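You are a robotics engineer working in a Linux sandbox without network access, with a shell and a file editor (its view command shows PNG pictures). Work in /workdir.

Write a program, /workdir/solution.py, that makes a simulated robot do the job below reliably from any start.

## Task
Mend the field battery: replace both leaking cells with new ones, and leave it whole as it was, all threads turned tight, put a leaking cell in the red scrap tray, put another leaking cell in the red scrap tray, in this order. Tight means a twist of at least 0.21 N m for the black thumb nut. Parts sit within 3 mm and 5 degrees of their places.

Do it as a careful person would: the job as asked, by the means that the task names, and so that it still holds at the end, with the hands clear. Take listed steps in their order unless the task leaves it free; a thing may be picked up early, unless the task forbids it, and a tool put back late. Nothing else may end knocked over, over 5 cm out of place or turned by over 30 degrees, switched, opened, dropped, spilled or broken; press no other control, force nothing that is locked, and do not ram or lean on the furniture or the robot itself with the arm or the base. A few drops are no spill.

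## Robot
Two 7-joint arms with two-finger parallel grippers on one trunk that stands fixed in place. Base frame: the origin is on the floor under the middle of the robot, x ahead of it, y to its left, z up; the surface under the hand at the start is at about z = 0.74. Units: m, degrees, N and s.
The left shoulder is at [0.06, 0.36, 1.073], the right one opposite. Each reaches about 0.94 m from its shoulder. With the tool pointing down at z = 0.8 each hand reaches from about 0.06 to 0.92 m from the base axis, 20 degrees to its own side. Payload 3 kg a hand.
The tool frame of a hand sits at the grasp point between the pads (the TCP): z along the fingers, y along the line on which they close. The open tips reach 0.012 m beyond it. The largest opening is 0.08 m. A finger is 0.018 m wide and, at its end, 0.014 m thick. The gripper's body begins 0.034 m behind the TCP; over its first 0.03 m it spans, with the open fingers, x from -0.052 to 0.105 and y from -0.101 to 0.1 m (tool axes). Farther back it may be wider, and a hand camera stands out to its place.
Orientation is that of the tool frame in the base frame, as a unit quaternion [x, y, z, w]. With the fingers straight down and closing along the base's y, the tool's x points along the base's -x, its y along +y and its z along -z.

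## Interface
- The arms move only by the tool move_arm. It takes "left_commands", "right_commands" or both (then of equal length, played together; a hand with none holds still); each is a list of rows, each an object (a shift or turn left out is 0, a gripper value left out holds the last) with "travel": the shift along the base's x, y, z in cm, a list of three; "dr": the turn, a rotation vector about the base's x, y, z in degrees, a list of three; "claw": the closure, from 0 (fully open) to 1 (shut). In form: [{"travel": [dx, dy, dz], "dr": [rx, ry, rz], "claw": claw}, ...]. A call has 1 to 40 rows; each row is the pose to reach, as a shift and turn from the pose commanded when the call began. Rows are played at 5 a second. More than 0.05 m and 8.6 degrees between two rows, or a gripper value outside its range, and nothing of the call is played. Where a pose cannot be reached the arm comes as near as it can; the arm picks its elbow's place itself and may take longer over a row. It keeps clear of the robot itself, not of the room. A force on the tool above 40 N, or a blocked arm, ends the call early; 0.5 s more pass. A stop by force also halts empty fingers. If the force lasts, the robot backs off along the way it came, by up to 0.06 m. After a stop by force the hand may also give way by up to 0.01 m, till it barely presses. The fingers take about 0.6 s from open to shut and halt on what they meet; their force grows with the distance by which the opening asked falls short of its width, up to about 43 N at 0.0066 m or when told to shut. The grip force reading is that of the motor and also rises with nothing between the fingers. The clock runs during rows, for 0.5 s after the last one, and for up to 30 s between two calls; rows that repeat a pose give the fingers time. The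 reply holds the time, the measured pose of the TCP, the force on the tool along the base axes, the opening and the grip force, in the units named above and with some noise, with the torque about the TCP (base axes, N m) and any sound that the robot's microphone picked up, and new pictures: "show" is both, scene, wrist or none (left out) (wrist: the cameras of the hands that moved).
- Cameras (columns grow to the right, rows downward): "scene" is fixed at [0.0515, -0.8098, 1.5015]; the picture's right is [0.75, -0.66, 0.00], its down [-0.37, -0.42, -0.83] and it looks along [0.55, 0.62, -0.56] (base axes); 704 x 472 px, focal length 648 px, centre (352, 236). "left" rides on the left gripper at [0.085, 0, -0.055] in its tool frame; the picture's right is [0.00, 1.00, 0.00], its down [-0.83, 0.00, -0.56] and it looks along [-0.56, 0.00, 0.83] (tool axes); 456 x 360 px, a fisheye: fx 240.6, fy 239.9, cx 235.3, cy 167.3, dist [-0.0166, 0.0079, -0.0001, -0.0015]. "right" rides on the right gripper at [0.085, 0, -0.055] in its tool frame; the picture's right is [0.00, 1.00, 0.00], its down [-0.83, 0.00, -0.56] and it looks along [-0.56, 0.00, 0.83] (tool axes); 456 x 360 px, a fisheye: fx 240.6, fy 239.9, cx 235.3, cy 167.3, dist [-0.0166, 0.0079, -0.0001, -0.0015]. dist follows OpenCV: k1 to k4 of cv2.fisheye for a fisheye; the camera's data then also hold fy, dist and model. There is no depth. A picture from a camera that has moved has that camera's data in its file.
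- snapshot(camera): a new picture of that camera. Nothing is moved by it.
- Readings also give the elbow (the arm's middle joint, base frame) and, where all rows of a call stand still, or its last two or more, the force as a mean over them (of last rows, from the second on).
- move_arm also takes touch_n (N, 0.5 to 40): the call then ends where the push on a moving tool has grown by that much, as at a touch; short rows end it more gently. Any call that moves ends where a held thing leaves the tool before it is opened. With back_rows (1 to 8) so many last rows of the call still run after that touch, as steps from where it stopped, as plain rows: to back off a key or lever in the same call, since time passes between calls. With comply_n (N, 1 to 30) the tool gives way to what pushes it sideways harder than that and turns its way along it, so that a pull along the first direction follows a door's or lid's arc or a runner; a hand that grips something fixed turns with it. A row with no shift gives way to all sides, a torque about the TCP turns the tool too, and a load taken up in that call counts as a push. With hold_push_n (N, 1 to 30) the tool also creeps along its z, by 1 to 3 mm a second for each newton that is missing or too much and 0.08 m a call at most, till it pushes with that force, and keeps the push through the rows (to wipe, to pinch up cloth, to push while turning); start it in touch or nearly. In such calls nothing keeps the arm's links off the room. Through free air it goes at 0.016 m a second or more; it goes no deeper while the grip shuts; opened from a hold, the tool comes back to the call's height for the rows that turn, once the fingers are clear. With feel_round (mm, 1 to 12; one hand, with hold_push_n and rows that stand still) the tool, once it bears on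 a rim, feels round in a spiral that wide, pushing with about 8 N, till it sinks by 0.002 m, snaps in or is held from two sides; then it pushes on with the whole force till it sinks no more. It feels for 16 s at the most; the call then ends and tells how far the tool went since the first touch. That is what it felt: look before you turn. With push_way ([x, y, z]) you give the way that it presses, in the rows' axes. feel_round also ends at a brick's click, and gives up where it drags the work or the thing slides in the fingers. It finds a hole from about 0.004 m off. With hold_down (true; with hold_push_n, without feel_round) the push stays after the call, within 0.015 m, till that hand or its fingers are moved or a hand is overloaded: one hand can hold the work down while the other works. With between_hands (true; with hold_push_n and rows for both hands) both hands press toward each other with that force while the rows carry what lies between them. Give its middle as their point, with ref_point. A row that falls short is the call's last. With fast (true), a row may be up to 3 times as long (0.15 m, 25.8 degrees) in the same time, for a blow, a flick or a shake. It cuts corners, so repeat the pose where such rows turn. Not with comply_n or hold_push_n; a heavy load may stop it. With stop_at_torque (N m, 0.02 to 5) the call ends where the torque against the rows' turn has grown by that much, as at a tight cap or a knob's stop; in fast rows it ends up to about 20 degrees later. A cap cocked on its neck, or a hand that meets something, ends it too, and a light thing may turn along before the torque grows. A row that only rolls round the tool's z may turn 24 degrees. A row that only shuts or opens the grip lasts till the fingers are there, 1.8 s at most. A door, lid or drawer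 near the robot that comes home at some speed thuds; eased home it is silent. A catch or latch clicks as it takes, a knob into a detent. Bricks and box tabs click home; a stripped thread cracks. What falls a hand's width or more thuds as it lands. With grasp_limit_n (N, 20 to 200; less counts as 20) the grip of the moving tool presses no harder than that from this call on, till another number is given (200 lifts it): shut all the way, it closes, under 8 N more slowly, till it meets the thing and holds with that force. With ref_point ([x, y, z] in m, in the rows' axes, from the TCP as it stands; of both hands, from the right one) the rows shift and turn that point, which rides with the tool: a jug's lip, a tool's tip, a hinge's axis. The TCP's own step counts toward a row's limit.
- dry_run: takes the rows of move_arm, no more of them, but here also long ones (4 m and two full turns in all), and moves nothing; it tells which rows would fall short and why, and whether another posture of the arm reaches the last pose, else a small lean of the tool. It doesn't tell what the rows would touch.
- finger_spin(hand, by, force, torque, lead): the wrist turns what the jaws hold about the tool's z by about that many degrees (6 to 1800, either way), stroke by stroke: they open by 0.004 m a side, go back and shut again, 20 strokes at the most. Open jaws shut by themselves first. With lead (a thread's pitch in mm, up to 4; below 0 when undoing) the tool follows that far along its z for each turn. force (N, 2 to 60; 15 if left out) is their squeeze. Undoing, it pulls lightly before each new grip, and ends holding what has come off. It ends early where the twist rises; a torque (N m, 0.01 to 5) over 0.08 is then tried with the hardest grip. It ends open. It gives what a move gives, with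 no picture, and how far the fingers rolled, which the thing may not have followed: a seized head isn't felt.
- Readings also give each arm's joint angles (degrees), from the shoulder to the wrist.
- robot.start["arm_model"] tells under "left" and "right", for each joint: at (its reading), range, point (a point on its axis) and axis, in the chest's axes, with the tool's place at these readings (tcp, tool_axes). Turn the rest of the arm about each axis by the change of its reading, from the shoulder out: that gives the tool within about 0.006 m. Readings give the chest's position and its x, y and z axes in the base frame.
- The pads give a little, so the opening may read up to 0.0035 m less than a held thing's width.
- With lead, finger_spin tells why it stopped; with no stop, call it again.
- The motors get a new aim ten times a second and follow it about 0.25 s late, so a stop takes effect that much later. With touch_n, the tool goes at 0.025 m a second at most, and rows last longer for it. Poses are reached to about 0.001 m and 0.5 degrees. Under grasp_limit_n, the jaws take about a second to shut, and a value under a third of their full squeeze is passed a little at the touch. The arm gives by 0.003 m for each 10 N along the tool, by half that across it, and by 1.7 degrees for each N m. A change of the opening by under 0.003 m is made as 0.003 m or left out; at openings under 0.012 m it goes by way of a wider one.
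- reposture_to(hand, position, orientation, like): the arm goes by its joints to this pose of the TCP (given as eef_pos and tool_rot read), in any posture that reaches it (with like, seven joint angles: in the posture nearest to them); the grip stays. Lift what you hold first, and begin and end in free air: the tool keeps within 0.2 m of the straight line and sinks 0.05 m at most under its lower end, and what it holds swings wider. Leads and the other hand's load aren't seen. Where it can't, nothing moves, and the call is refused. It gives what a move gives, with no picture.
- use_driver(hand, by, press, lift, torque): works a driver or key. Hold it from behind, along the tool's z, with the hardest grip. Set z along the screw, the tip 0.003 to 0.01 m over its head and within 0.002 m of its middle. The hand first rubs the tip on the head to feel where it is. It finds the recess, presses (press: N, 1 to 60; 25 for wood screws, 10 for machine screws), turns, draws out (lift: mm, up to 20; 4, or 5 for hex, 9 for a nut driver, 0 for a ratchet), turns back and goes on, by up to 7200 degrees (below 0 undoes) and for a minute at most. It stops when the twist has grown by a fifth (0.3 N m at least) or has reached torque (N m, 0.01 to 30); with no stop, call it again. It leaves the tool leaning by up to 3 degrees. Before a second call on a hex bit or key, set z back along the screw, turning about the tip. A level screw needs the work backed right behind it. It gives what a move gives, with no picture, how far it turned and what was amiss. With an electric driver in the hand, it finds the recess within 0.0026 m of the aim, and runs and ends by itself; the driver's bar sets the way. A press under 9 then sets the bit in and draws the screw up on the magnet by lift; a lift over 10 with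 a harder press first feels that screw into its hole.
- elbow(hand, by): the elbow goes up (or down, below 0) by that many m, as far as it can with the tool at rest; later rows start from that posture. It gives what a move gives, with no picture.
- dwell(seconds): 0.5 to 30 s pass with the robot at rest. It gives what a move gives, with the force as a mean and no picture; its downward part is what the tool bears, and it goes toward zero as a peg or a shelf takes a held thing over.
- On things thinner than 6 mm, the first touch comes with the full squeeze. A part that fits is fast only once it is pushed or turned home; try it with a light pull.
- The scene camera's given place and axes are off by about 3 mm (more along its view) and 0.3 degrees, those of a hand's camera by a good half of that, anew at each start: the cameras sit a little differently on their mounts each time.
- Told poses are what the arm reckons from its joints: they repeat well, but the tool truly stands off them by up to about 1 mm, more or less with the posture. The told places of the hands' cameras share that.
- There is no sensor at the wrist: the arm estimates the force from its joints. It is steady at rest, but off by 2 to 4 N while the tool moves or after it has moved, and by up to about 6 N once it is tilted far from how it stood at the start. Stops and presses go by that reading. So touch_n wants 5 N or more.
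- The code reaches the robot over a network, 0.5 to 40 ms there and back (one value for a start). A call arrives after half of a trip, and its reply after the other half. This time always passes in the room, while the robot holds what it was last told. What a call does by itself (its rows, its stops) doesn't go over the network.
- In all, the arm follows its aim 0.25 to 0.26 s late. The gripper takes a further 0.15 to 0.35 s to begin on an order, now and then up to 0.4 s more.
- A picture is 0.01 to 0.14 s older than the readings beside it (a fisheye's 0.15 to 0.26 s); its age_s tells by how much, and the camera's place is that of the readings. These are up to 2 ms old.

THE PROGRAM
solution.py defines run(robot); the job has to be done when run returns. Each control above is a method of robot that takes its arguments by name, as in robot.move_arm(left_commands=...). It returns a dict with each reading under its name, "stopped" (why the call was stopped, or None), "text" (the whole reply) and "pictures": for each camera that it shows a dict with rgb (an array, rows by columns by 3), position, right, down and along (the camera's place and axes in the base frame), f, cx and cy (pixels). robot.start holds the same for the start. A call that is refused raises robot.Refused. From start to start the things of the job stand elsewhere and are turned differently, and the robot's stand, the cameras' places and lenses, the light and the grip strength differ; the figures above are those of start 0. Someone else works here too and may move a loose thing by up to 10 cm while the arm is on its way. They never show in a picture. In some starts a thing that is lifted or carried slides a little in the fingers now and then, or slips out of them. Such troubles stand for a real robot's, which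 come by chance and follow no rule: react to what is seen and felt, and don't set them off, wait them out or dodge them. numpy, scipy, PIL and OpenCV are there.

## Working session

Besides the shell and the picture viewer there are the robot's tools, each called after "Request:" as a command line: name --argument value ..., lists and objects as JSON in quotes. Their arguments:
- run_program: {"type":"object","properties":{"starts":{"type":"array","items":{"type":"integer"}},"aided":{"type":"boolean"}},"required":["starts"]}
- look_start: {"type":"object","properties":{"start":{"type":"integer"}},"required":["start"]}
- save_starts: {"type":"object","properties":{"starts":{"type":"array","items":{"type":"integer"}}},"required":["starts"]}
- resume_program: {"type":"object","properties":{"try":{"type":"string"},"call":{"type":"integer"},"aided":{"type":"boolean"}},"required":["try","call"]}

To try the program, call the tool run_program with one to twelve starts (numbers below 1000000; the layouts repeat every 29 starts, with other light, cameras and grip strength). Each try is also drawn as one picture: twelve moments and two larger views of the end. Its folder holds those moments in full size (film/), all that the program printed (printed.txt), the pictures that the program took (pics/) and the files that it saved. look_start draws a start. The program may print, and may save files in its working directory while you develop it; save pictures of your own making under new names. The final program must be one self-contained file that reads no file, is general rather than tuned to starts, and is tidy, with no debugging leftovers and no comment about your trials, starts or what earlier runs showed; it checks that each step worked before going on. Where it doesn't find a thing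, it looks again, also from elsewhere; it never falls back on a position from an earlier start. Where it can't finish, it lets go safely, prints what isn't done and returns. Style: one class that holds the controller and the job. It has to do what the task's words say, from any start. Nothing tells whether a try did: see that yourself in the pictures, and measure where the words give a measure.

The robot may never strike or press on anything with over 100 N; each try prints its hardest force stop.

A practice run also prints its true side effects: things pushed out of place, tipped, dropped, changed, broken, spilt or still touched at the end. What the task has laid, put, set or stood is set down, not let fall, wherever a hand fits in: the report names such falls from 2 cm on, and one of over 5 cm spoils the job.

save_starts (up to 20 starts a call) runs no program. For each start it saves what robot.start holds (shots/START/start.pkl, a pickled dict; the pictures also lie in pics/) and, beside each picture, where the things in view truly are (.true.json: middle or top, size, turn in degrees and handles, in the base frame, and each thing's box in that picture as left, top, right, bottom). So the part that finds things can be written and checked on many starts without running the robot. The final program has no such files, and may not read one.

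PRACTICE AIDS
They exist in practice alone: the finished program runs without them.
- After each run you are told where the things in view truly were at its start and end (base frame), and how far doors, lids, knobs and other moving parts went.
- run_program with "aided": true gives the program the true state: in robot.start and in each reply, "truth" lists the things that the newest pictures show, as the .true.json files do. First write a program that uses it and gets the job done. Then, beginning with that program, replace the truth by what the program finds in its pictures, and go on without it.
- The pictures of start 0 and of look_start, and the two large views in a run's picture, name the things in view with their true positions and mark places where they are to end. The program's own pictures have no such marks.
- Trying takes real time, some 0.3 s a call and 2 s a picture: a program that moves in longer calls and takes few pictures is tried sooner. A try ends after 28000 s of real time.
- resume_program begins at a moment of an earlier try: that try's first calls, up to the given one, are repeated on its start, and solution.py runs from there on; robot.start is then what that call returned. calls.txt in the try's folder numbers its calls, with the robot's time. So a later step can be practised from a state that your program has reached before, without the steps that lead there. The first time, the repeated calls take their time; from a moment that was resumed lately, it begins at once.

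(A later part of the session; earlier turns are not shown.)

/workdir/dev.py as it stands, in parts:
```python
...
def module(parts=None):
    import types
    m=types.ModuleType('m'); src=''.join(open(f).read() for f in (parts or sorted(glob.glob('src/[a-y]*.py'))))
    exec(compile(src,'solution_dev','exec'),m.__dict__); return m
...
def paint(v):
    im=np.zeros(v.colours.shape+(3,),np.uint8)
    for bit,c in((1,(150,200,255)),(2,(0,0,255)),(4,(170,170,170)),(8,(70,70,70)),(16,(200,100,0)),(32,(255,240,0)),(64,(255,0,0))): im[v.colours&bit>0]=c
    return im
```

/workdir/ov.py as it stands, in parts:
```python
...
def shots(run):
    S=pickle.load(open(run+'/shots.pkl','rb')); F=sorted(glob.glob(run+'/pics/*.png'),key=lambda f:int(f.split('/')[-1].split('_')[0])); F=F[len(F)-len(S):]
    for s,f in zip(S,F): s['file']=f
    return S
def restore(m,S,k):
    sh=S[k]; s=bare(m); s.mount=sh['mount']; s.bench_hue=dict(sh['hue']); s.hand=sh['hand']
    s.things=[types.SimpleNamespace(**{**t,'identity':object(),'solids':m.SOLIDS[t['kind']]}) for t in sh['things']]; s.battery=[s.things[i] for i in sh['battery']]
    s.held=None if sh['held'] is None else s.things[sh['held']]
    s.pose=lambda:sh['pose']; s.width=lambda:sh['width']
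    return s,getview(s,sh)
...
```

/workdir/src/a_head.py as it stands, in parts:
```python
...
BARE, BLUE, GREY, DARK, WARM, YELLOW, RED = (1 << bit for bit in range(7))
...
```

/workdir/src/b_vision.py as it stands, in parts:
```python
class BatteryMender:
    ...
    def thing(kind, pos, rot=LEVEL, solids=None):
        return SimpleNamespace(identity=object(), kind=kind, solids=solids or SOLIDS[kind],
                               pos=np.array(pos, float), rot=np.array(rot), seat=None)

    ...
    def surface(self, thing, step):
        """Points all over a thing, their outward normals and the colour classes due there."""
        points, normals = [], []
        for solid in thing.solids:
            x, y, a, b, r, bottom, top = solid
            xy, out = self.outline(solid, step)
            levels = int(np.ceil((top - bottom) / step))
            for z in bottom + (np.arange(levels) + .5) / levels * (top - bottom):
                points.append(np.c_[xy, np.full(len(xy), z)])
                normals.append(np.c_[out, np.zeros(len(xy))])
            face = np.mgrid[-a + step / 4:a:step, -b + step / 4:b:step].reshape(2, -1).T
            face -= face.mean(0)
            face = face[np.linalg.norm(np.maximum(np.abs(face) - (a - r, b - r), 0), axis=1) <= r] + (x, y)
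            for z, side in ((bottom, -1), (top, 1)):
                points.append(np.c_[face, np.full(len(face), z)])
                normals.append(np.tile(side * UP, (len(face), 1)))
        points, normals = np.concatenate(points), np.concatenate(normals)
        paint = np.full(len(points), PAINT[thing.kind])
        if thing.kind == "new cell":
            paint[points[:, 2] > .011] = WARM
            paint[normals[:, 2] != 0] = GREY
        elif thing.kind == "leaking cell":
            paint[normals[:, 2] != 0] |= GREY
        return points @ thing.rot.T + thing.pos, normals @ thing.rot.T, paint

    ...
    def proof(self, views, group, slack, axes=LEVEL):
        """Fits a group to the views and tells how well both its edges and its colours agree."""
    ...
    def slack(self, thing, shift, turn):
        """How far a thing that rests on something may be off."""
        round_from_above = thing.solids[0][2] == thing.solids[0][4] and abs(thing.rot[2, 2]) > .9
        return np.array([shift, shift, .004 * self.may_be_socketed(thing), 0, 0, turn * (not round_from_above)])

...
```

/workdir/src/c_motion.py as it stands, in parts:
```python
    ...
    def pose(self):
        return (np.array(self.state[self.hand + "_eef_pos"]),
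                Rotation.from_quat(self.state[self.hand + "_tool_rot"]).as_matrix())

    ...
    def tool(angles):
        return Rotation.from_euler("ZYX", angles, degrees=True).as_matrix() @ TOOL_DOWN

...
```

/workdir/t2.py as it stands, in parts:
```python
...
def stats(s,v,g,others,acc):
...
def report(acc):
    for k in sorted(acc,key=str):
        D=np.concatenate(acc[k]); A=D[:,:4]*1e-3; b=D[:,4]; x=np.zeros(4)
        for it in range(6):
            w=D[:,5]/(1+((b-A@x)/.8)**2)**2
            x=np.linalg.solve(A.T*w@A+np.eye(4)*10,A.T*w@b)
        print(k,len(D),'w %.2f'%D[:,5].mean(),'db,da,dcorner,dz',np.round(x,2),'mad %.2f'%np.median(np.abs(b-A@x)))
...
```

View /workdir/v/a.png

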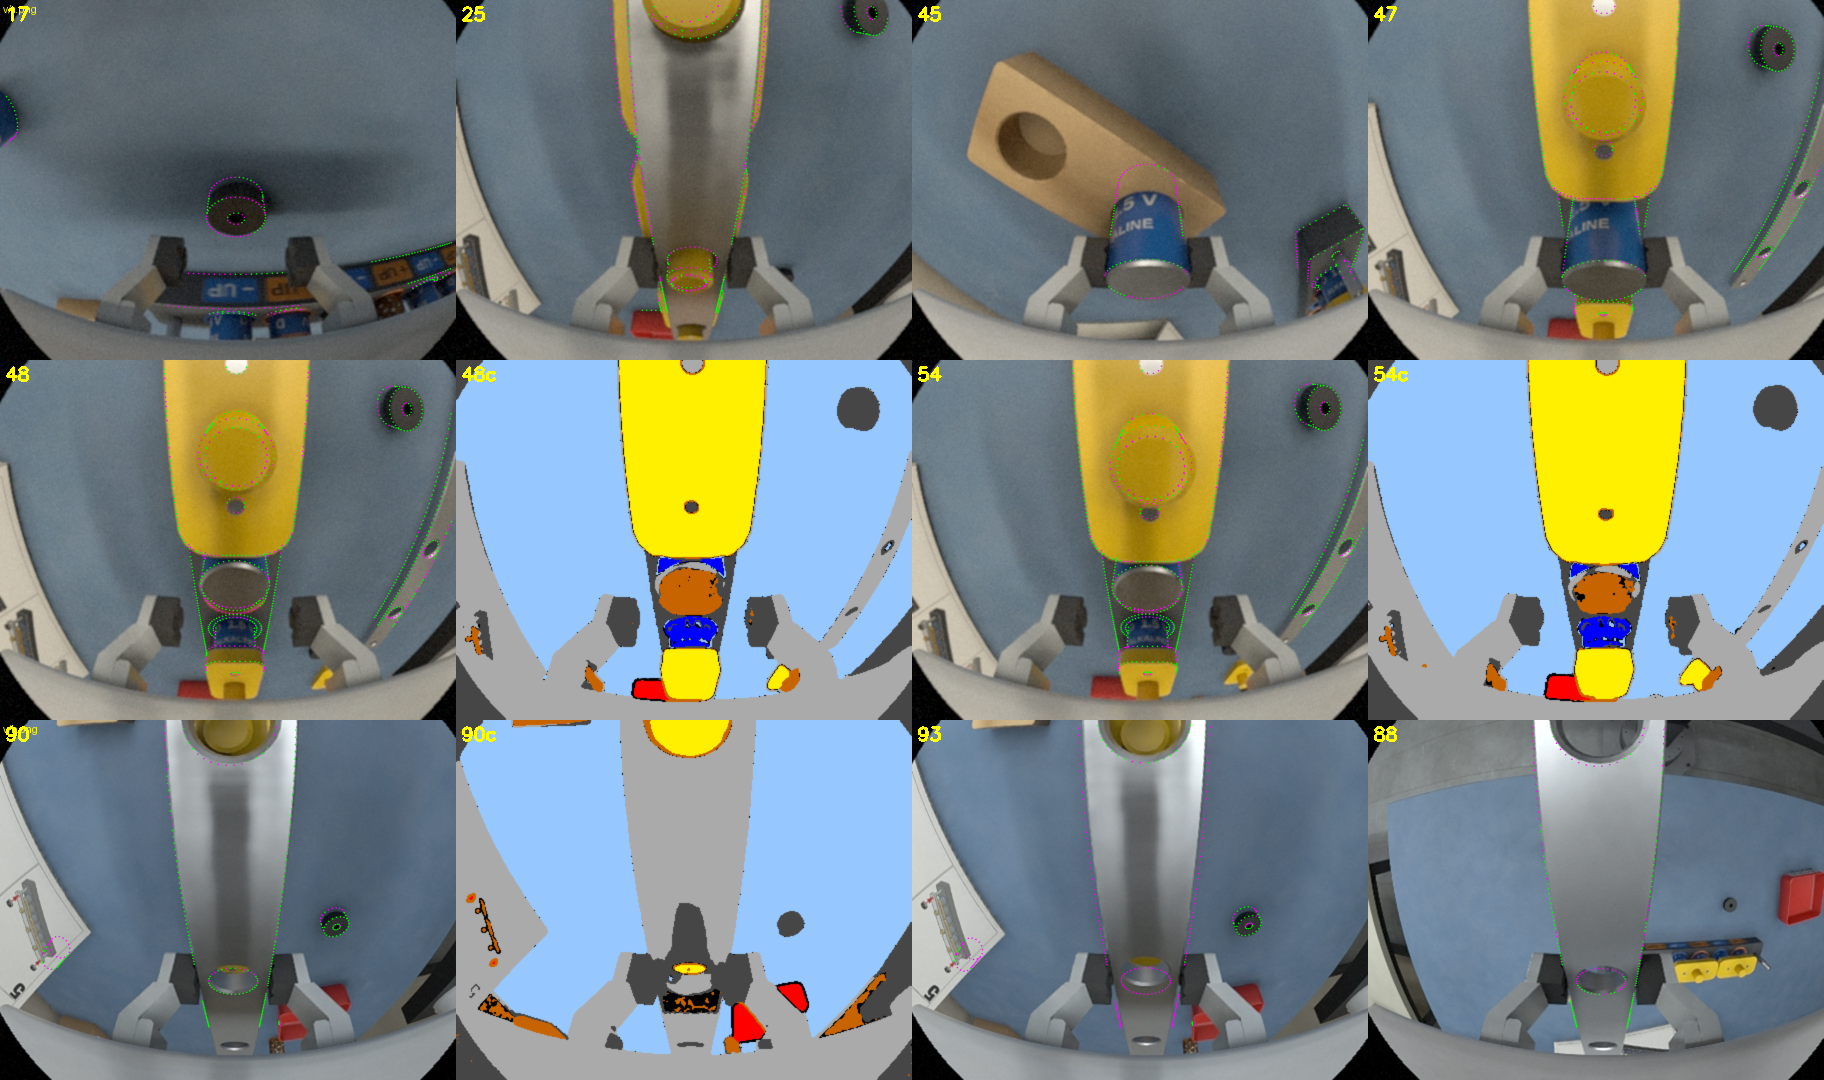

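```bash
cd /workdir && cat > t6.py <<'E'
from ov import *
from t2 import stats,report
import collections,sys
m=module(); acc=collections.defaultdict(list); acc2=collections.defaultdict(list); P=collections.defaultdict(list)
for run in sys.argv[1:]:
    S=shots(run)
    for k in range(13,len(S)):
        s,v=restore(m,S,k)
        for t in s.things:
            d=np.linalg.norm(t.pos-v.eye); tcp,tool=s.pose()
            if t is s.held and abs(tool[2,2])>.99:
                t.rot=tool@Rot.from_euler('z',np.arctan2(*(tool.T@t.rot)[[1,0],0])).as_matrix()@(np.eye(3) if (tool.T@t.rot)[2,2]>0 else m.FLIPPED)
                if s.proof([v],[t],np.array([.001,.001,.001,0,0,.5]),tool)>.5:
                    stats(s,v,[t],[x for x in s.things if x is not t],acc2); p0=t.pos
                    s.proof([v],[t],np.array([.0007,.0003,.003,.2,2,.2]),tool); a=(tool.T@t.rot)[:,2]; a=a*-np.sign(a[2])
                    P[t.kind].append(np.r_[np.degrees(np.arctan2(a[0],-a[2])),(t.pos-p0)@tool*1000])
            elif t not in s.battery and t.kind!='holder' and d<(.2 if t.kind!='tray' else .35) and np.linalg.norm((t.pos-tcp)[:2])<(.03 if t.kind!='tray' else .3) and not s.held:
                if s.proof([v],[t],s.slack(t,.003,2))>.4: stats(s,v,[t],[x for x in s.things if x is not t],acc)
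print('resting'); report(acc); print('held'); report(acc2)
for k,v in P.items(): print(k,len(v),np.round(np.median(v,0),2),np.round(np.std(v,0),2))
E
python3 - <<'E'
s=open('/workdir/src/b_vision.py').read()
s=s.replace('''            paint[normals[:, 2] != 0] = GREY
        elif thing.kind == "leaking cell":
            paint[normals[:, 2] != 0] |= GREY
''','''            paint[normals[:, 2] != 0] = GREY | DARK | WARM
        elif thing.kind in ("leaking cell", "nut", "bar"):
            paint[normals[:, 2] != 0] |= GREY | DARK
''')
open('/workdir/src/b_vision.py','w').write(s)
E
python3 t6.py runs/017_*
```

```text
resting
('bar', 'm', 0.0055, 0.006) 12 w 1.00 db,da,dcorner,dz [-0.12  0.    0.    0.04] mad 0.51
('bar', 'm', 0.0103, 0.006) 440 w 0.99 db,da,dcorner,dz [0.08 0.   0.   0.17] mad 0.78
('bar', 's', 0, 6) 1149 w 1.00 db,da,dcorner,dz [ 0.05  0.01  0.01 -0.07] mad 0.18
('leaking cell', 's', 0, 5) 198 w 0.99 db,da,dcorner,dz [0.03 0.   0.   0.15] mad 0.38
('leaking cell', 's', 0, 6) 198 w 0.99 db,da,dcorner,dz [-0.12  0.    0.   -0.32] mad 0.65
('link', 'm', 0.003, 0.0065) 82 w 1.00 db,da,dcorner,dz [0.28 0.   0.   0.11] mad 0.36
('link', 's', 0, 5) 151 w 1.00 db,da,dcorner,dz [ 0.13 -0.23  0.15  0.21] mad 0.58
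('link', 's', 0, 6) 629 w 0.99 db,da,dcorner,dz [ 0.13 -0.02  0.1  -0.33] mad 0.33
('link', 's', 1, 5) 84 w 0.74 db,da,dcorner,dz [ 0.04  0.    0.   -0.04] mad 0.61
('link', 's', 1, 6) 127 w 0.88 db,da,dcorner,dz [0.18 0.   0.   0.05] mad 0.75
('link', 's', 2, 5) 96 w 0.92 db,da,dcorner,dz [0.06 0.   0.   0.41] mad 0.49
('link', 's', 2, 6) 92 w 0.90 db,da,dcorner,dz [0.12 0.   0.   0.14] mad 0.49
('new cell', 's', 0, 5) 582 w 0.97 db,da,dcorner,dz [ 0.1   0.    0.   -0.04] mad 0.44
('new cell', 's', 0, 6) 412 w 0.40 db,da,dcorner,dz [0.09 0.   0.   0.05] mad 0.67
('nut', 'm', 0.0042, 0.0075) 72 w 1.00 db,da,dcorner,dz [-0.1   0.    0.    0.33] mad 0.20
('nut', 's', 0, 5) 139 w 0.49 db,da,dcorner,dz [ 0.08  0.    0.   -0.06] mad 0.99
('nut', 's', 0, 6) 264 w 0.99 db,da,dcorner,dz [-0.09  0.    0.   -0.06] mad 0.18
('tray', 's', 0, 5) 700 w 0.81 db,da,dcorner,dz [-0.38 -0.3   0.05 -0.07] mad 0.63
('tray', 's', 0, 6) 1536 w 0.97 db,da,dcorner,dz [-0.17 -0.    0.22 -0.32] mad 0.62
held
('bar', 'm', 0.0103, 0.006) 698 w 0.91 db,da,dcorner,dz [0.   0.   0.   0.21] mad 0.90
('bar', 's', 0, 6) 1928 w 0.99 db,da,dcorner,dz [-0.07  0.    0.    0.14] mad 0.22
('leaking cell', 's', 0, 5) 217 w 0.94 db,da,dcorner,dz [ 0.16  0.    0.   -0.07] mad 0.76
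('leaking cell', 's', 0, 6) 218 w 0.95 db,da,dcorner,dz [ 0.24  0.    0.   -0.14] mad 0.82
('link', 'm', 0.003, 0.0065) 60 w 1.00 db,da,dcorner,dz [-0.07  0.    0.   -0.06] mad 0.50
('link', 's', 0, 5) 158 w 0.99 db,da,dcorner,dz [ 0.27 -0.07  0.36  0.12] mad 0.43
('link', 's', 0, 6) 479 w 0.99 db,da,dcorner,dz [-0.16  0.04  0.04 -0.12] mad 0.47
('link', 's', 1, 5) 88 w 0.69 db,da,dcorner,dz [ 0.14  0.    0.   -0.06] mad 0.54
('link', 's', 1, 6) 86 w 0.82 db,da,dcorner,dz [0.04 0.   0.   0.27] mad 1.19
('link', 's', 2, 5) 36 w 0.72 db,da,dcorner,dz [-0.14  0.    0.    0.34] mad 0.61
('link', 's', 2, 6) 27 w 0.84 db,da,dcorner,dz [-0.04  0.    0.    0.06] mad 0.45
('new cell', 's', 0, 5) 586 w 0.99 db,da,dcorner,dz [ 0.15  0.    0.   -0.03] mad 0.46
('new cell', 's', 0, 6) 253 w 1.00 db,da,dcorner,dz [ 0.01  0.    0.   -0.08] mad 0.59
('nut', 'm', 0.0042, 0.0075) 96 w 1.00 db,da,dcorner,dz [-0.08  0.    0.    0.23] mad 0.22
('nut', 's', 0, 5) 138 w 0.77 db,da,dcorner,dz [-0.03  0.    0.    0.15] mad 1.03
('nut', 's', 0, 6) 256 w 0.87 db,da,dcorner,dz [-0.16  0.    0.   -0.11] mad 0.28
nut 6 [-1.07 -0.12  0.03  0.02] [0.39 0.06 0.05 0.04]
bar 13 [ 0.09 -0.02 -0.01 -0.01] [0.15 0.06 0.01 0.25]
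link 5 [-0.19 -0.01  0.03  0.01] [0.53 0.21 0.03 0.25]
leaking cell 6 [ 1.61 -0.55 -0.02 -0.22] [0.17 0.07 0.08 0.13]
new cell 14 [ 1.11  0.13 -0.02 -0.5 ] [0.32 0.26 0.05 0.17]
```

```bash
cd /workdir && ls && cat build.sh && wc -l src/* && cat src/a_head.py
```

```text
__pycache__
base.py
build.sh
dev.py
exp1.py
mont.py
ov.py
pics
runs
shots
solution.py
src
start0
t1.py
t2.py
t3.py
t4.py
t5.py
t6.py
v
vis.py
#!/bin/bash
cd /workdir; cat src/[a-y]*.py > solution.py
if [ "$1" = dev ]; then cat src/z_dev.py $2 >> solution.py; fi
python3 -m py_compile solution.py && wc -l solution.py
   90 src/a_head.py
  361 src/b_vision.py
  189 src/c_motion.py
  407 src/d_job.py
  103 src/z_dev.py
 1150 total
"""Mends the field battery: swaps its two leaking cells for new ones and scraps them."""
from types import SimpleNamespace

import cv2
import numpy as np
from scipy import ndimage
from scipy.spatial import cKDTree
from scipy.spatial.transform import Rotation

BENCH = 0.74
UP = np.array([0.0, 0.0, 1.0])
LEVEL = np.eye(3)
FLIPPED = np.diag([1.0, -1.0, -1.0])
ON_SIDE = np.array([[1.0, 0.0, 0.0], [0.0, 0.0, -1.0], [0.0, 1.0, 0.0]])
TOOL_DOWN = np.diag([-1.0, 1.0, -1.0])
SIDES = {"left": 1, "right": -1}

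# A solid is an upright prism in its thing's own frame:
# (x, y, half length, half width, corner radius, bottom, top). A cell's z points to its plus end.
STUDS = (-.16, .16)
LINKS = (-.092, 0, .092)
POCKETS = (-.115, -.069, -.023, .023, .069, .115)
CELL = [(0, 0, .0163, .0163, .0163, -.0298, .0292)]
SOLIDS = {
    "new cell": CELL,
    "leaking cell": CELL,
    "nut": [(0, 0, .0145, .0145, .0145, -.0073, .0075)],
    "link": [(0, 0, .0452, .0212, .0125, -.0063, .0063),
             (0, 0, .0085, .0085, .0085, .0065, .027),
             (0, 0, .0067, .0067, .0067, .029, .0295)],
    "bar": [(0, 0, .175, .0149, .007, -.0058, .0058)],
    "holder": [(0, 0, .18, .028, .006, .003, .0324)]
              + [(x, 0, .004, .004, .004, .032, .094) for x in STUDS]
              + [(x, 0, .003, .003, .003, .094, .098) for x in STUDS],
    "tray": [(0, 0, .065, .055, .008, -.019, .02)],
}
# A mark is a circle on a face: (x, z, radius, the side it faces).
MARKS = {
    "nut": [(0, side * .0075, .0042, side) for side in (-1, 1)],
    "link": [(x, .0065, .003, 1) for x in (-.023, .023)],
    "bar": [(x, side * .006, radius, side) for side in (-1, 1)
            for radius, places in ((.0055, STUDS), (.0103, LINKS)) for x in places],
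    "holder": [(x, .0324, radius, 1) for x in POCKETS for radius in (.0185, .0225)],
}
# The ways a thing can lie on the bench: (orientation, height of its origin, headings to try).
ANY_WAY, HALF_WAY = range(0, 360, 15), range(0, 180, 10)
RESTS = {
    "new cell": [(LEVEL, .033, [0]), (FLIPPED, .033, [0]), (ON_SIDE, .0165, ANY_WAY)],
    "leaking cell": [(LEVEL, .0305, [0]), (ON_SIDE, .0165, HALF_WAY)],
    "nut": [(LEVEL, .0075, [0]), (ON_SIDE, .015, HALF_WAY)],
    "link": [(LEVEL, .0065, HALF_WAY), (ON_SIDE, .021, ANY_WAY)],
    "bar": [(LEVEL, .006, range(0, 180, 3))],
    "holder": [(LEVEL, 0, range(0, 180, 4))],
    "tray": [(LEVEL, .02, HALF_WAY)],
}
# Per part: its width in the fingers, how far above its origin they take it, the height of its
# origin when seated, and how far it sinks from where it can first catch on its way there.
PARTS = {
    "new cell": SimpleNamespace(width=.0328, grasp=.022, seat=.0383, sink=.024),
    "leaking cell": SimpleNamespace(width=.0328, grasp=.022, seat=.0383, sink=.024),
    "link": SimpleNamespace(width=.0418, grasp=.007, seat=.0675, sink=.013),
    "bar": SimpleNamespace(width=.0298, grasp=.0082, seat=.08, sink=.024),
    "nut": SimpleNamespace(width=.0293, grasp=.0065, seat=.101, sink=.0045),
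}
NUT_HOME = 0.0935       # height of a nut that bears on the bar
THREAD_PITCH = 0.00125
STROKE = 260            # degrees that the wrist turns a nut in one go
TIGHT = 0.27            # N m; leaves a margin over the 0.21 asked for
TRAY_FLOOR = 0.004

SHOULDER = np.array([.06, .36])
REACH = 0.8
SAFE_HEIGHT = BENCH + 0.12      # all on the bench that has to be passed over is lower
FULL_GRIP = 200
# Where a hand looks over the bench from: (x, y to its own side, z, pitch).
OUTLOOKS = [(.5, .22, 1.08, 20), (.64, .26, 1.02, 0)]
MORE_OUTLOOKS = [(.42, .02, 1.04, 20), (.73, .08, .98, 0), (.7, .42, .98, 0), (.48, .5, 1.04, 20)]

# Colour classes of a pixel, as bits.
BARE, BLUE, GREY, DARK, WARM, YELLOW, RED = (1 << bit for bit in range(7))
PAINT = {"new cell": BLUE, "leaking cell": WARM, "nut": DARK, "link": YELLOW, "bar": GREY,
         "holder": DARK | GREY | BLUE | WARM, "tray": RED}
LEAST_PROOF, SURE_PROOF = 0.3, 0.4

# The bench is mapped on this grid of points.
GRID_STEP = 0.008
GRID = np.stack(np.meshgrid(np.arange(.16, 1.05, GRID_STEP), np.arange(-.8, .8, GRID_STEP), BENCH,
                            indexing="ij"), -1)[:, :, 0]
```

```bash
cd /workdir && cat src/b_vision.py
```

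```text
class BatteryMender:
    """Controller and job. It keeps a model of the things on the bench and checks it against each picture."""

    def __init__(self, robot):
        self.robot, self.state = robot, robot.start
        self.mount = {hand: np.zeros(6) for hand in SIDES}    # error of each camera's told place
        self.bench_hue = {}
        self.bare = np.zeros(GRID.shape[:2], bool)
        self.things = []        # all that has been found
        self.battery = []       # the holder, then the parts now seated on it
        self.hand = None        # the hand at work; the other one waits at its side
        self.held = None
        self.grip = None        # the held thing's place and orientation in the tool frame

    # ------------------------------------------------------------------ geometry

    @staticmethod
    def yawed(degrees):
        return Rotation.from_euler("z", degrees, degrees=True).as_matrix()

    @staticmethod
    def thing(kind, pos, rot=LEVEL, solids=None):
        return SimpleNamespace(identity=object(), kind=kind, solids=solids or SOLIDS[kind],
                               pos=np.array(pos, float), rot=np.array(rot), seat=None)

    @staticmethod
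    def outline(solid, step):
        """Points round a solid's cross-section, and their outward normals."""
        x, y, a, b, r = solid[:5]
        points, normals = [], []
        count = max(3, round(r * np.pi / 2 / step))
        for k, (sx, sy) in enumerate(((1, 1), (-1, 1), (-1, -1), (1, -1))):
            corner = np.array([x + sx * (a - r), y + sy * (b - r)])
            angle = (k + (np.arange(count) + .5) / count) * np.pi / 2
            out = np.c_[np.cos(angle), np.sin(angle)]
            points += list(corner + r * out)
            normals += list(out)
            side = np.array([-np.sin(k * np.pi / 2), np.cos(k * np.pi / 2)])
            length = 2 * ((b if k % 2 else a) - r)
            for along in np.arange(step / 2, length, step):
                points.append(corner + r * side + along * np.array([-side[1], side[0]]))
                normals.append(side)
        return np.array(points), np.array(normals)

    def edges(self, thing, eye, step):
        """Points on the lines that a thing shows to an eye, and the lines' directions."""
        seen_from = (eye - thing.pos) @ thing.rot
        points, ways = [], []

        def ring(solid, z):
            xy, out = self.outline(solid, step)
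            points.extend(np.c_[xy, np.full(len(xy), z)])
            ways.extend(np.c_[-out[:, 1], out[:, 0], np.zeros(len(xy))])

        for solid in thing.solids:
            ring(solid, solid[5])
            ring(solid, solid[6])
            xy, out = self.outline(solid, min(step, solid[4] / 8) if solid[2] == solid[4] else step)
            facing = ((seen_from[:2] - xy) * out).sum(1) > 0
            for i in np.flatnonzero(facing != np.roll(facing, 1)):
                for z in np.arange(solid[5] + step / 2, solid[6], step):
                    points.append(np.r_[(xy[i] + xy[i - 1]) / 2, z])
                    ways.append(UP)
        for x, z, r, side in MARKS.get(thing.kind, ()):
            if (seen_from[2] - z) * side > 0:
                ring((x, 0, r, r, r), z)
        return np.array(points) @ thing.rot.T + thing.pos, np.array(ways) @ thing.rot.T

    def surface(self, thing, step):
        """Points all over a thing, their outward normals and the colour classes due there."""
        points, normals = [], []
        for solid in thing.solids:
            x, y, a, b, r, bottom, top = solid
            xy, out = self.outline(solid, step)
            levels = int(np.ceil((top - bottom) / step))
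            for z in bottom + (np.arange(levels) + .5) / levels * (top - bottom):
                points.append(np.c_[xy, np.full(len(xy), z)])
                normals.append(np.c_[out, np.zeros(len(xy))])
            face = np.mgrid[-a + step / 4:a:step, -b + step / 4:b:step].reshape(2, -1).T
            face -= face.mean(0)
            face = face[np.linalg.norm(np.maximum(np.abs(face) - (a - r, b - r), 0), axis=1) <= r] + (x, y)
            for z, side in ((bottom, -1), (top, 1)):
                points.append(np.c_[face, np.full(len(face), z)])
                normals.append(np.tile(side * UP, (len(face), 1)))
        points, normals = np.concatenate(points), np.concatenate(normals)
        paint = np.full(len(points), PAINT[thing.kind])
        if thing.kind == "new cell":
            paint[points[:, 2] > .011] = WARM
            paint[normals[:, 2] != 0] = GREY | DARK | WARM
        elif thing.kind in ("leaking cell", "nut", "bar"):
            paint[normals[:, 2] != 0] |= GREY | DARK
        return points @ thing.rot.T + thing.pos, normals @ thing.rot.T, paint

    @staticmethod
    def hidden(points, eye, things, inset):
        """Which points have a solid of these things between them and the eye."""
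        angle = np.arange(16) * np.pi / 8
        planes = np.r_[np.c_[np.cos(angle), np.sin(angle), np.zeros(16)], [UP, -UP]]
        covered = np.zeros(len(points), bool)
        for thing in things:
            start = (points - thing.pos) @ thing.rot @ planes.T
            rate = (eye - thing.pos) @ thing.rot @ planes.T - start
            rate[np.abs(rate) < 1e-9] = 1e-9
            for x, y, a, b, r, bottom, top in thing.solids:
                reach = planes[:16, :2] @ (x, y) + np.abs(planes[:16, :2]) @ (a - r, b - r) + r * .98
                crossing = (np.r_[reach, top, -bottom] - inset - start) / rate
                enters = np.where(rate < 0, crossing, 0).max(1)
                leaves = np.where(rate > 0, crossing, 1).min(1)
                covered |= enters < leaves
        return covered

    def gripper(self, tcp, tool, opening):
        """The fingers and the body as its own camera sees them."""
        half = opening / 2
        solids = [(-.01, 0, .05, .11, 0, -.06, -.036)]
        for side in (-1, 1):
            solids += [(0, side * (half + .0085), .0105, .0095, 0, -.014, .013),
                       (0, side * (half + .018), .0115, .013, 0, -.022, -.002),
                       (0, side * (half + .028), .0125, .016, 0, -.04, -.014)]
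        return self.thing("gripper", tcp, tool, solids)

    # ------------------------------------------------------------------ pictures

    def make_view(self, picture, hand, tcp, tool, opening):
        light = np.log(cv2.GaussianBlur(picture["rgb"].astype(np.float32), (0, 0), .7) + 12)
        view = SimpleNamespace(hand=hand, told=picture, tool=tool, light=light,
                               gripper=self.gripper(tcp, tool, opening))
        self.aim(view)
        view.colours = self.classify(view)
        return view

    def classify(self, view):
        """Each pixel's colour classes, judged against the bench's colour in the same picture."""
        if view.hand in self.bench_hue:
            seen = view.light[:2 * len(view.light) // 3:5, ::5].reshape(-1, 3)
            hue = self.bench_hue[view.hand]
        else:
            spots = GRID[(np.abs(GRID[..., :2] - (.55, 0)) < (.2, .55)).all(-1)]
            seen = self.sample(view.light, self.project(view, spots[self.in_sight(view, spots, [])]))
            hue = np.median(seen[:, (0, 2)] - seen[:, 1:2], 0)
        hues = seen[:, (0, 2)] - seen[:, 1:2]
        for _ in range(3):
            apart = np.linalg.norm(hues - hue, axis=1)
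            alike = apart <= max(.07, np.percentile(apart, 2))
            hue = hues[alike].mean(0)
        self.bench_hue.setdefault(view.hand, hue)
        bench = np.median(seen[alike, 1]) + np.array([hue[0], 0, hue[1]])
        light = cv2.GaussianBlur(view.light, (0, 0), .8) - bench
        red, blue = light[..., 0] - light[..., 1], light[..., 2] - light[..., 1]
        bare = np.hypot(red, blue) < .085
        grey = ~bare & (np.hypot(red - .16, blue + .16) < .14)
        yellow = (red > .15) & (blue < -.5) & (-blue > 2.2 * red - .1)
        crimson = (red > .6) & (-blue < .45 * red + .05)
        warm = (red > .25) & (blue < -.2) & ~yellow & ~crimson
        dark = (light.mean(-1) < -.3) & grey | (light.mean(-1) < -.9) & (np.hypot(red, blue) < .3)
        return (BARE * bare + BLUE * ((blue > .11) & (red < .12)) + GREY * grey + DARK * dark
                + WARM * warm + YELLOW * yellow + RED * crimson).astype(np.uint8)

    def colours_at(self, view, points):
        rows, columns = view.colours.shape
        pixels = np.rint(self.project(view, points)).astype(int)
        return view.colours[pixels[..., 1].clip(0, rows - 1), pixels[..., 0].clip(0, columns - 1)]

    def aim(self, view):
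        """Sets a view's camera pose: the told one, corrected by the measured mount error."""
        shift, turn = self.mount[view.hand][:3], self.mount[view.hand][3:]
        axes = np.array([view.told[name] for name in ("right", "down", "along")])
        view.eye = view.told["position"] + view.tool @ shift
        view.axes = Rotation.from_rotvec(view.tool @ turn).apply(axes)

    @staticmethod
    def project(view, points):
        lens = view.told
        x, y, z = np.moveaxis((points - view.eye) @ view.axes.T, -1, 0)
        radius = np.hypot(x, y) + 1e-12
        angle = np.arctan2(radius, z)
        bent = np.polyval(np.r_[lens["dist"][::-1], 1], np.minimum(angle, 1.3) ** 2) * angle / radius
        return np.stack([lens["cx"] - .5 + lens["f"] * bent * x, lens["cy"] - .5 + lens["fy"] * bent * y], -1)

    def in_sight(self, view, points, things, inset=0.0004):
        pixels = self.project(view, points)
        rows, columns = view.light.shape[:2]
        inside = (pixels > 4).all(1) & (pixels < (columns - 5, rows - 5)).all(1)
        inside &= np.hypot(*(pixels - (view.told["cx"], view.told["cy"])).T) < 1.03 * view.told["f"]
        inside[inside] = ~self.hidden(points[inside], view.eye, [view.gripper] + things, inset)
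        return inside

    @staticmethod
    def sample(image, pixels):
        flat = pixels.reshape(-1, pixels.shape[-2], 2).astype(np.float32)
        values = cv2.remap(image, flat[..., 0], flat[..., 1], cv2.INTER_LINEAR,
                           borderMode=cv2.BORDER_REPLICATE)
        return values.reshape(pixels.shape[:-1] + image.shape[2:])

    # ------------------------------------------------------------------ fitting shapes to edges

    def traces(self, view, group, others):
        """The group's visible edge points in a view, with their pixels and normals in the picture."""
        step = max(.0015, np.linalg.norm(group[0].pos - view.eye) / 60)
        points, ways = map(np.concatenate, zip(*(self.edges(t, view.eye, step) for t in group)))
        keep = self.in_sight(view, points, group + others)
        points, ways = points[keep], ways[keep]
        pixels = self.project(view, points)
        way = self.project(view, points + 1e-4 * ways) - pixels
        normals = way[:, ::-1] * (1, -1) / (np.linalg.norm(way, axis=1, keepdims=True) + 1e-12)
        return points, pixels, normals

    def contrast(self, view, pixels, normals, offsets):
        """How sharply the colour changes across each edge point, at offsets along its normal."""
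        along = normals[:, ::-1] * (1, -1)
        spots = pixels[:, None] + offsets[None, :, None] * normals[:, None]
        change = sum(self.sample(view.light, spots + (k * along + normals * .8)[:, None])
                     - self.sample(view.light, spots + (k * along - normals * .8)[:, None])
                     for k in (-1.5, 0, 1.5)) / 3
        grey = change.mean(-1, keepdims=True)
        return np.sqrt(grey[..., 0] ** 2 + 2 * ((change - grey) ** 2).sum(-1))

    def nearest_edges(self, view, pixels, normals, reach):
        """For each edge point, the offset to the picture's edge that suits it best, and its weight."""
        offsets = np.arange(-reach - 1, reach + 1.01, .5)
        sharp = self.contrast(view, pixels, normals, offsets)
        peak = (sharp[:, 1:-1] >= sharp[:, :-2]) & (sharp[:, 1:-1] > sharp[:, 2:])
        merit = peak * np.sqrt(sharp[:, 1:-1]) * np.exp(-.5 * (offsets[1:-1] / (.7 * reach)) ** 2)
        best, index = merit.argmax(1) + 1, np.arange(len(pixels))
        before, at, after = (sharp[index, best + k] for k in (-1, 0, 1))
        offset = offsets[best] + .25 * np.clip((before - after) / (before - 2 * at + after - 1e-9), -1, 1)
        return offset, np.clip((at - .03) / .12, 0, 1) * (merit.max(1) > 0)

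    def refine(self, views, group, others, slack, axes=LEVEL, mount=False,
               reaches=(7, 5, 4, 3, 2.5, 2, 2)):
        """Moves a rigid group of things onto the edges in the views.

        slack is how far it may be off: along the given axes (m) and about them (degrees).
        With mount, the camera's own place on the hand is fitted too.
        Returns the share of its visible edges that the pictures bear out.
        """
        spread = np.r_[slack[:3], np.radians(slack[3:]),
                       np.array([.002, .002, .002, .004, .004, .004]) * mount]
        total = np.zeros(12)
        for reach in reaches:
            rows, gaps, weights = [], [], []
            for view in views:
                points, pixels, normals = self.traces(view, group, others)
                if len(points) < 8:
                    continue
                gap, weight = self.nearest_edges(view, pixels, normals, reach)
                slope = np.stack([((self.project(view, points + 1e-5 * e) - pixels) * normals).sum(1) / 1e-5
                                  for e in np.eye(3)], 1)
                rows.append(np.c_[slope @ axes, np.cross(points - group[0].pos, slope) @ axes,
                                  -slope @ view.tool, -np.cross(points - view.eye, slope) @ view.tool])
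                gaps.append(gap)
                weights.append(weight)
            if not rows:
                return 0.0
            rows, gaps, weights = np.concatenate(rows) * spread, np.concatenate(gaps), np.concatenate(weights)
            move = np.zeros(12)
            for scale in (reach, reach / 2, reach / 3):
                trust = weights / (1 + ((gaps - rows @ move) / scale) ** 2) ** 2 / 4
                move = np.linalg.solve(rows.T * trust @ rows + np.eye(12), rows.T * trust @ gaps - total)
            total += move
            move *= spread
            turn = Rotation.from_rotvec(axes @ move[3:6]).as_matrix()
            self.put(group, group[0].pos + axes @ move[:3], turn @ group[0].rot)
            if mount:
                self.mount[views[0].hand] += move[6:]
                for view in views:
                    self.aim(view)
        return float(np.mean((np.abs(gaps) < 1.3) * np.minimum(1, 2 * weights)))

    @staticmethod
    def put(group, pos, rot):
        """Gives the first thing of a group this pose; the others go along with it."""
        pivot, turn = group[0].pos, rot @ np.linalg.inv(group[0].rot)
        for thing in group:
            thing.pos, thing.rot = pos + turn @ (thing.pos - pivot), turn @ thing.rot

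    # ------------------------------------------------------------------ finding things by colour

    def likeness(self, views, group, others, shifts=np.zeros((1, 3))):
        """For each shift of a group, the share of its visible surface that has the right colour."""
        size = max(solid[2] for solid in group[0].solids)
        points, normals, paint = map(np.concatenate, zip(*(
            self.surface(thing, np.clip(size / 5, .005, .012)) for thing in group)))
        hits, total = np.zeros(len(shifts)), 0.0
        for view in views:
            rays = view.eye - points
            area = (rays * normals).sum(1) / np.linalg.norm(rays, axis=1)
            index = np.flatnonzero(area > .2)
            index = index[::1 + len(index) // 250]
            index = index[self.in_sight(view, points[index], group + others)]
            colours = self.colours_at(view, points[index] + shifts[:, None])
            hits += (colours & paint[index] > 0) @ area[index]
            total += area[index].sum()
        return hits / max(total, 8)

    def blobs(self, views, colour, height, others, within):
        """Middles of the patches of a colour at a height over the bench, the largest first."""
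        points = GRID[within] + height * UP
        painted, bare = np.zeros((2,) + within.shape, bool)
        for view in views:
            beyond = view.eye + (points - view.eye) * (BENCH - view.eye[2]) / (BENCH + height - view.eye[2])
            colours = self.colours_at(view, points)
            painted[within] |= self.in_sight(view, beyond, others, inset=-.003) & (colours & colour > 0)
            bare[within] |= self.in_sight(view, points, []) & (colours & BARE > 0)
        patches = painted & ~bare
        labels, count = ndimage.label(ndimage.binary_dilation(patches, iterations=1 + 2 * (colour == YELLOW)))
        found = [GRID[(labels == k + 1) & patches] for k in range(count)]
        return [patch.mean(0) for patch in sorted(found, key=len, reverse=True) if len(patch) > 2]

    def search(self, views, group, within):
        """Looks for a group all over the bench and moves it to where it is. Tells whether it was found."""
        lead = group[0]
        others = [thing for thing in self.things if thing not in group]
        colour, height = (YELLOW, .07) if lead.kind == "holder" else (PAINT[lead.kind], RESTS[lead.kind][0][1])
        span = .06 if lead.kind in ("holder", "bar") else .025
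        shifts = np.mgrid[-6:7, -6:7, 0:1].reshape(3, -1).T * span / 6
        was, guesses = (lead.pos, lead.rot), []
        for middle in self.blobs(views, colour, height, others, within)[:6]:
            near = sorted(views, key=lambda view: np.linalg.norm(view.eye - middle))[:4]
            for rest, rise, headings in RESTS[lead.kind]:
                tried = []
                for heading in headings:
                    self.put(group, middle + rise * UP, self.yawed(heading) @ rest)
                    shares = self.likeness(near, group, others, shifts)
                    best = shifts[shares > shares.max() - .02].mean(0)
                    tried.append((shares.max(), lead.pos + best, lead.rot, near))
                guesses.append(max(tried, key=lambda guess: guess[0]))
        checked = [(LEAST_PROOF, *was)]
        for _, pos, rot, near in sorted(guesses, key=lambda guess: -guess[0])[:7]:
            self.put(group, pos, rot)
            checked.append((self.proof(near, group, self.slack(lead, .006, 8)), lead.pos, lead.rot))
        proof, pos, rot = max(checked, key=lambda guess: guess[0])
        self.put(group, pos, rot)
        return proof > LEAST_PROOF

    def proof(self, views, group, slack, axes=LEVEL):
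        """Fits a group to the views and tells how well both its edges and its colours agree."""
        others = [thing for thing in self.things if thing not in group]
        lead = group[0]
        if self.may_be_socketed(lead):
            socket = [(0, 0, .03, .03, .03, 0, .031)]
            others.append(self.thing("socket", (*lead.pos[:2], BENCH), solids=socket))
        return self.refine(views, group, others, slack, axes) * self.likeness(views, group, others)[0]

    def may_be_socketed(self, thing):
        """A standing spare may be in the wooden block, which raises it and hides its foot."""
        return (thing.kind == "new cell" and abs(thing.rot[2, 2]) > .9
                and thing is not self.held and thing not in self.battery)

    def slack(self, thing, shift, turn):
        """How far a thing that rests on something may be off."""
        round_from_above = thing.solids[0][2] == thing.solids[0][4] and abs(thing.rot[2, 2]) > .9
        return np.array([shift, shift, .004 * self.may_be_socketed(thing), 0, 0, turn * (not round_from_above)])

    def map_bench(self, views):
        """Marks where the views show bare bench."""
        points = GRID.reshape(-1, 3)
        for view in views:
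            bare = self.in_sight(view, points, []) & (self.colours_at(view, points) & BARE > 0)
            self.bare |= ndimage.binary_opening(bare.reshape(self.bare.shape), iterations=2)
```

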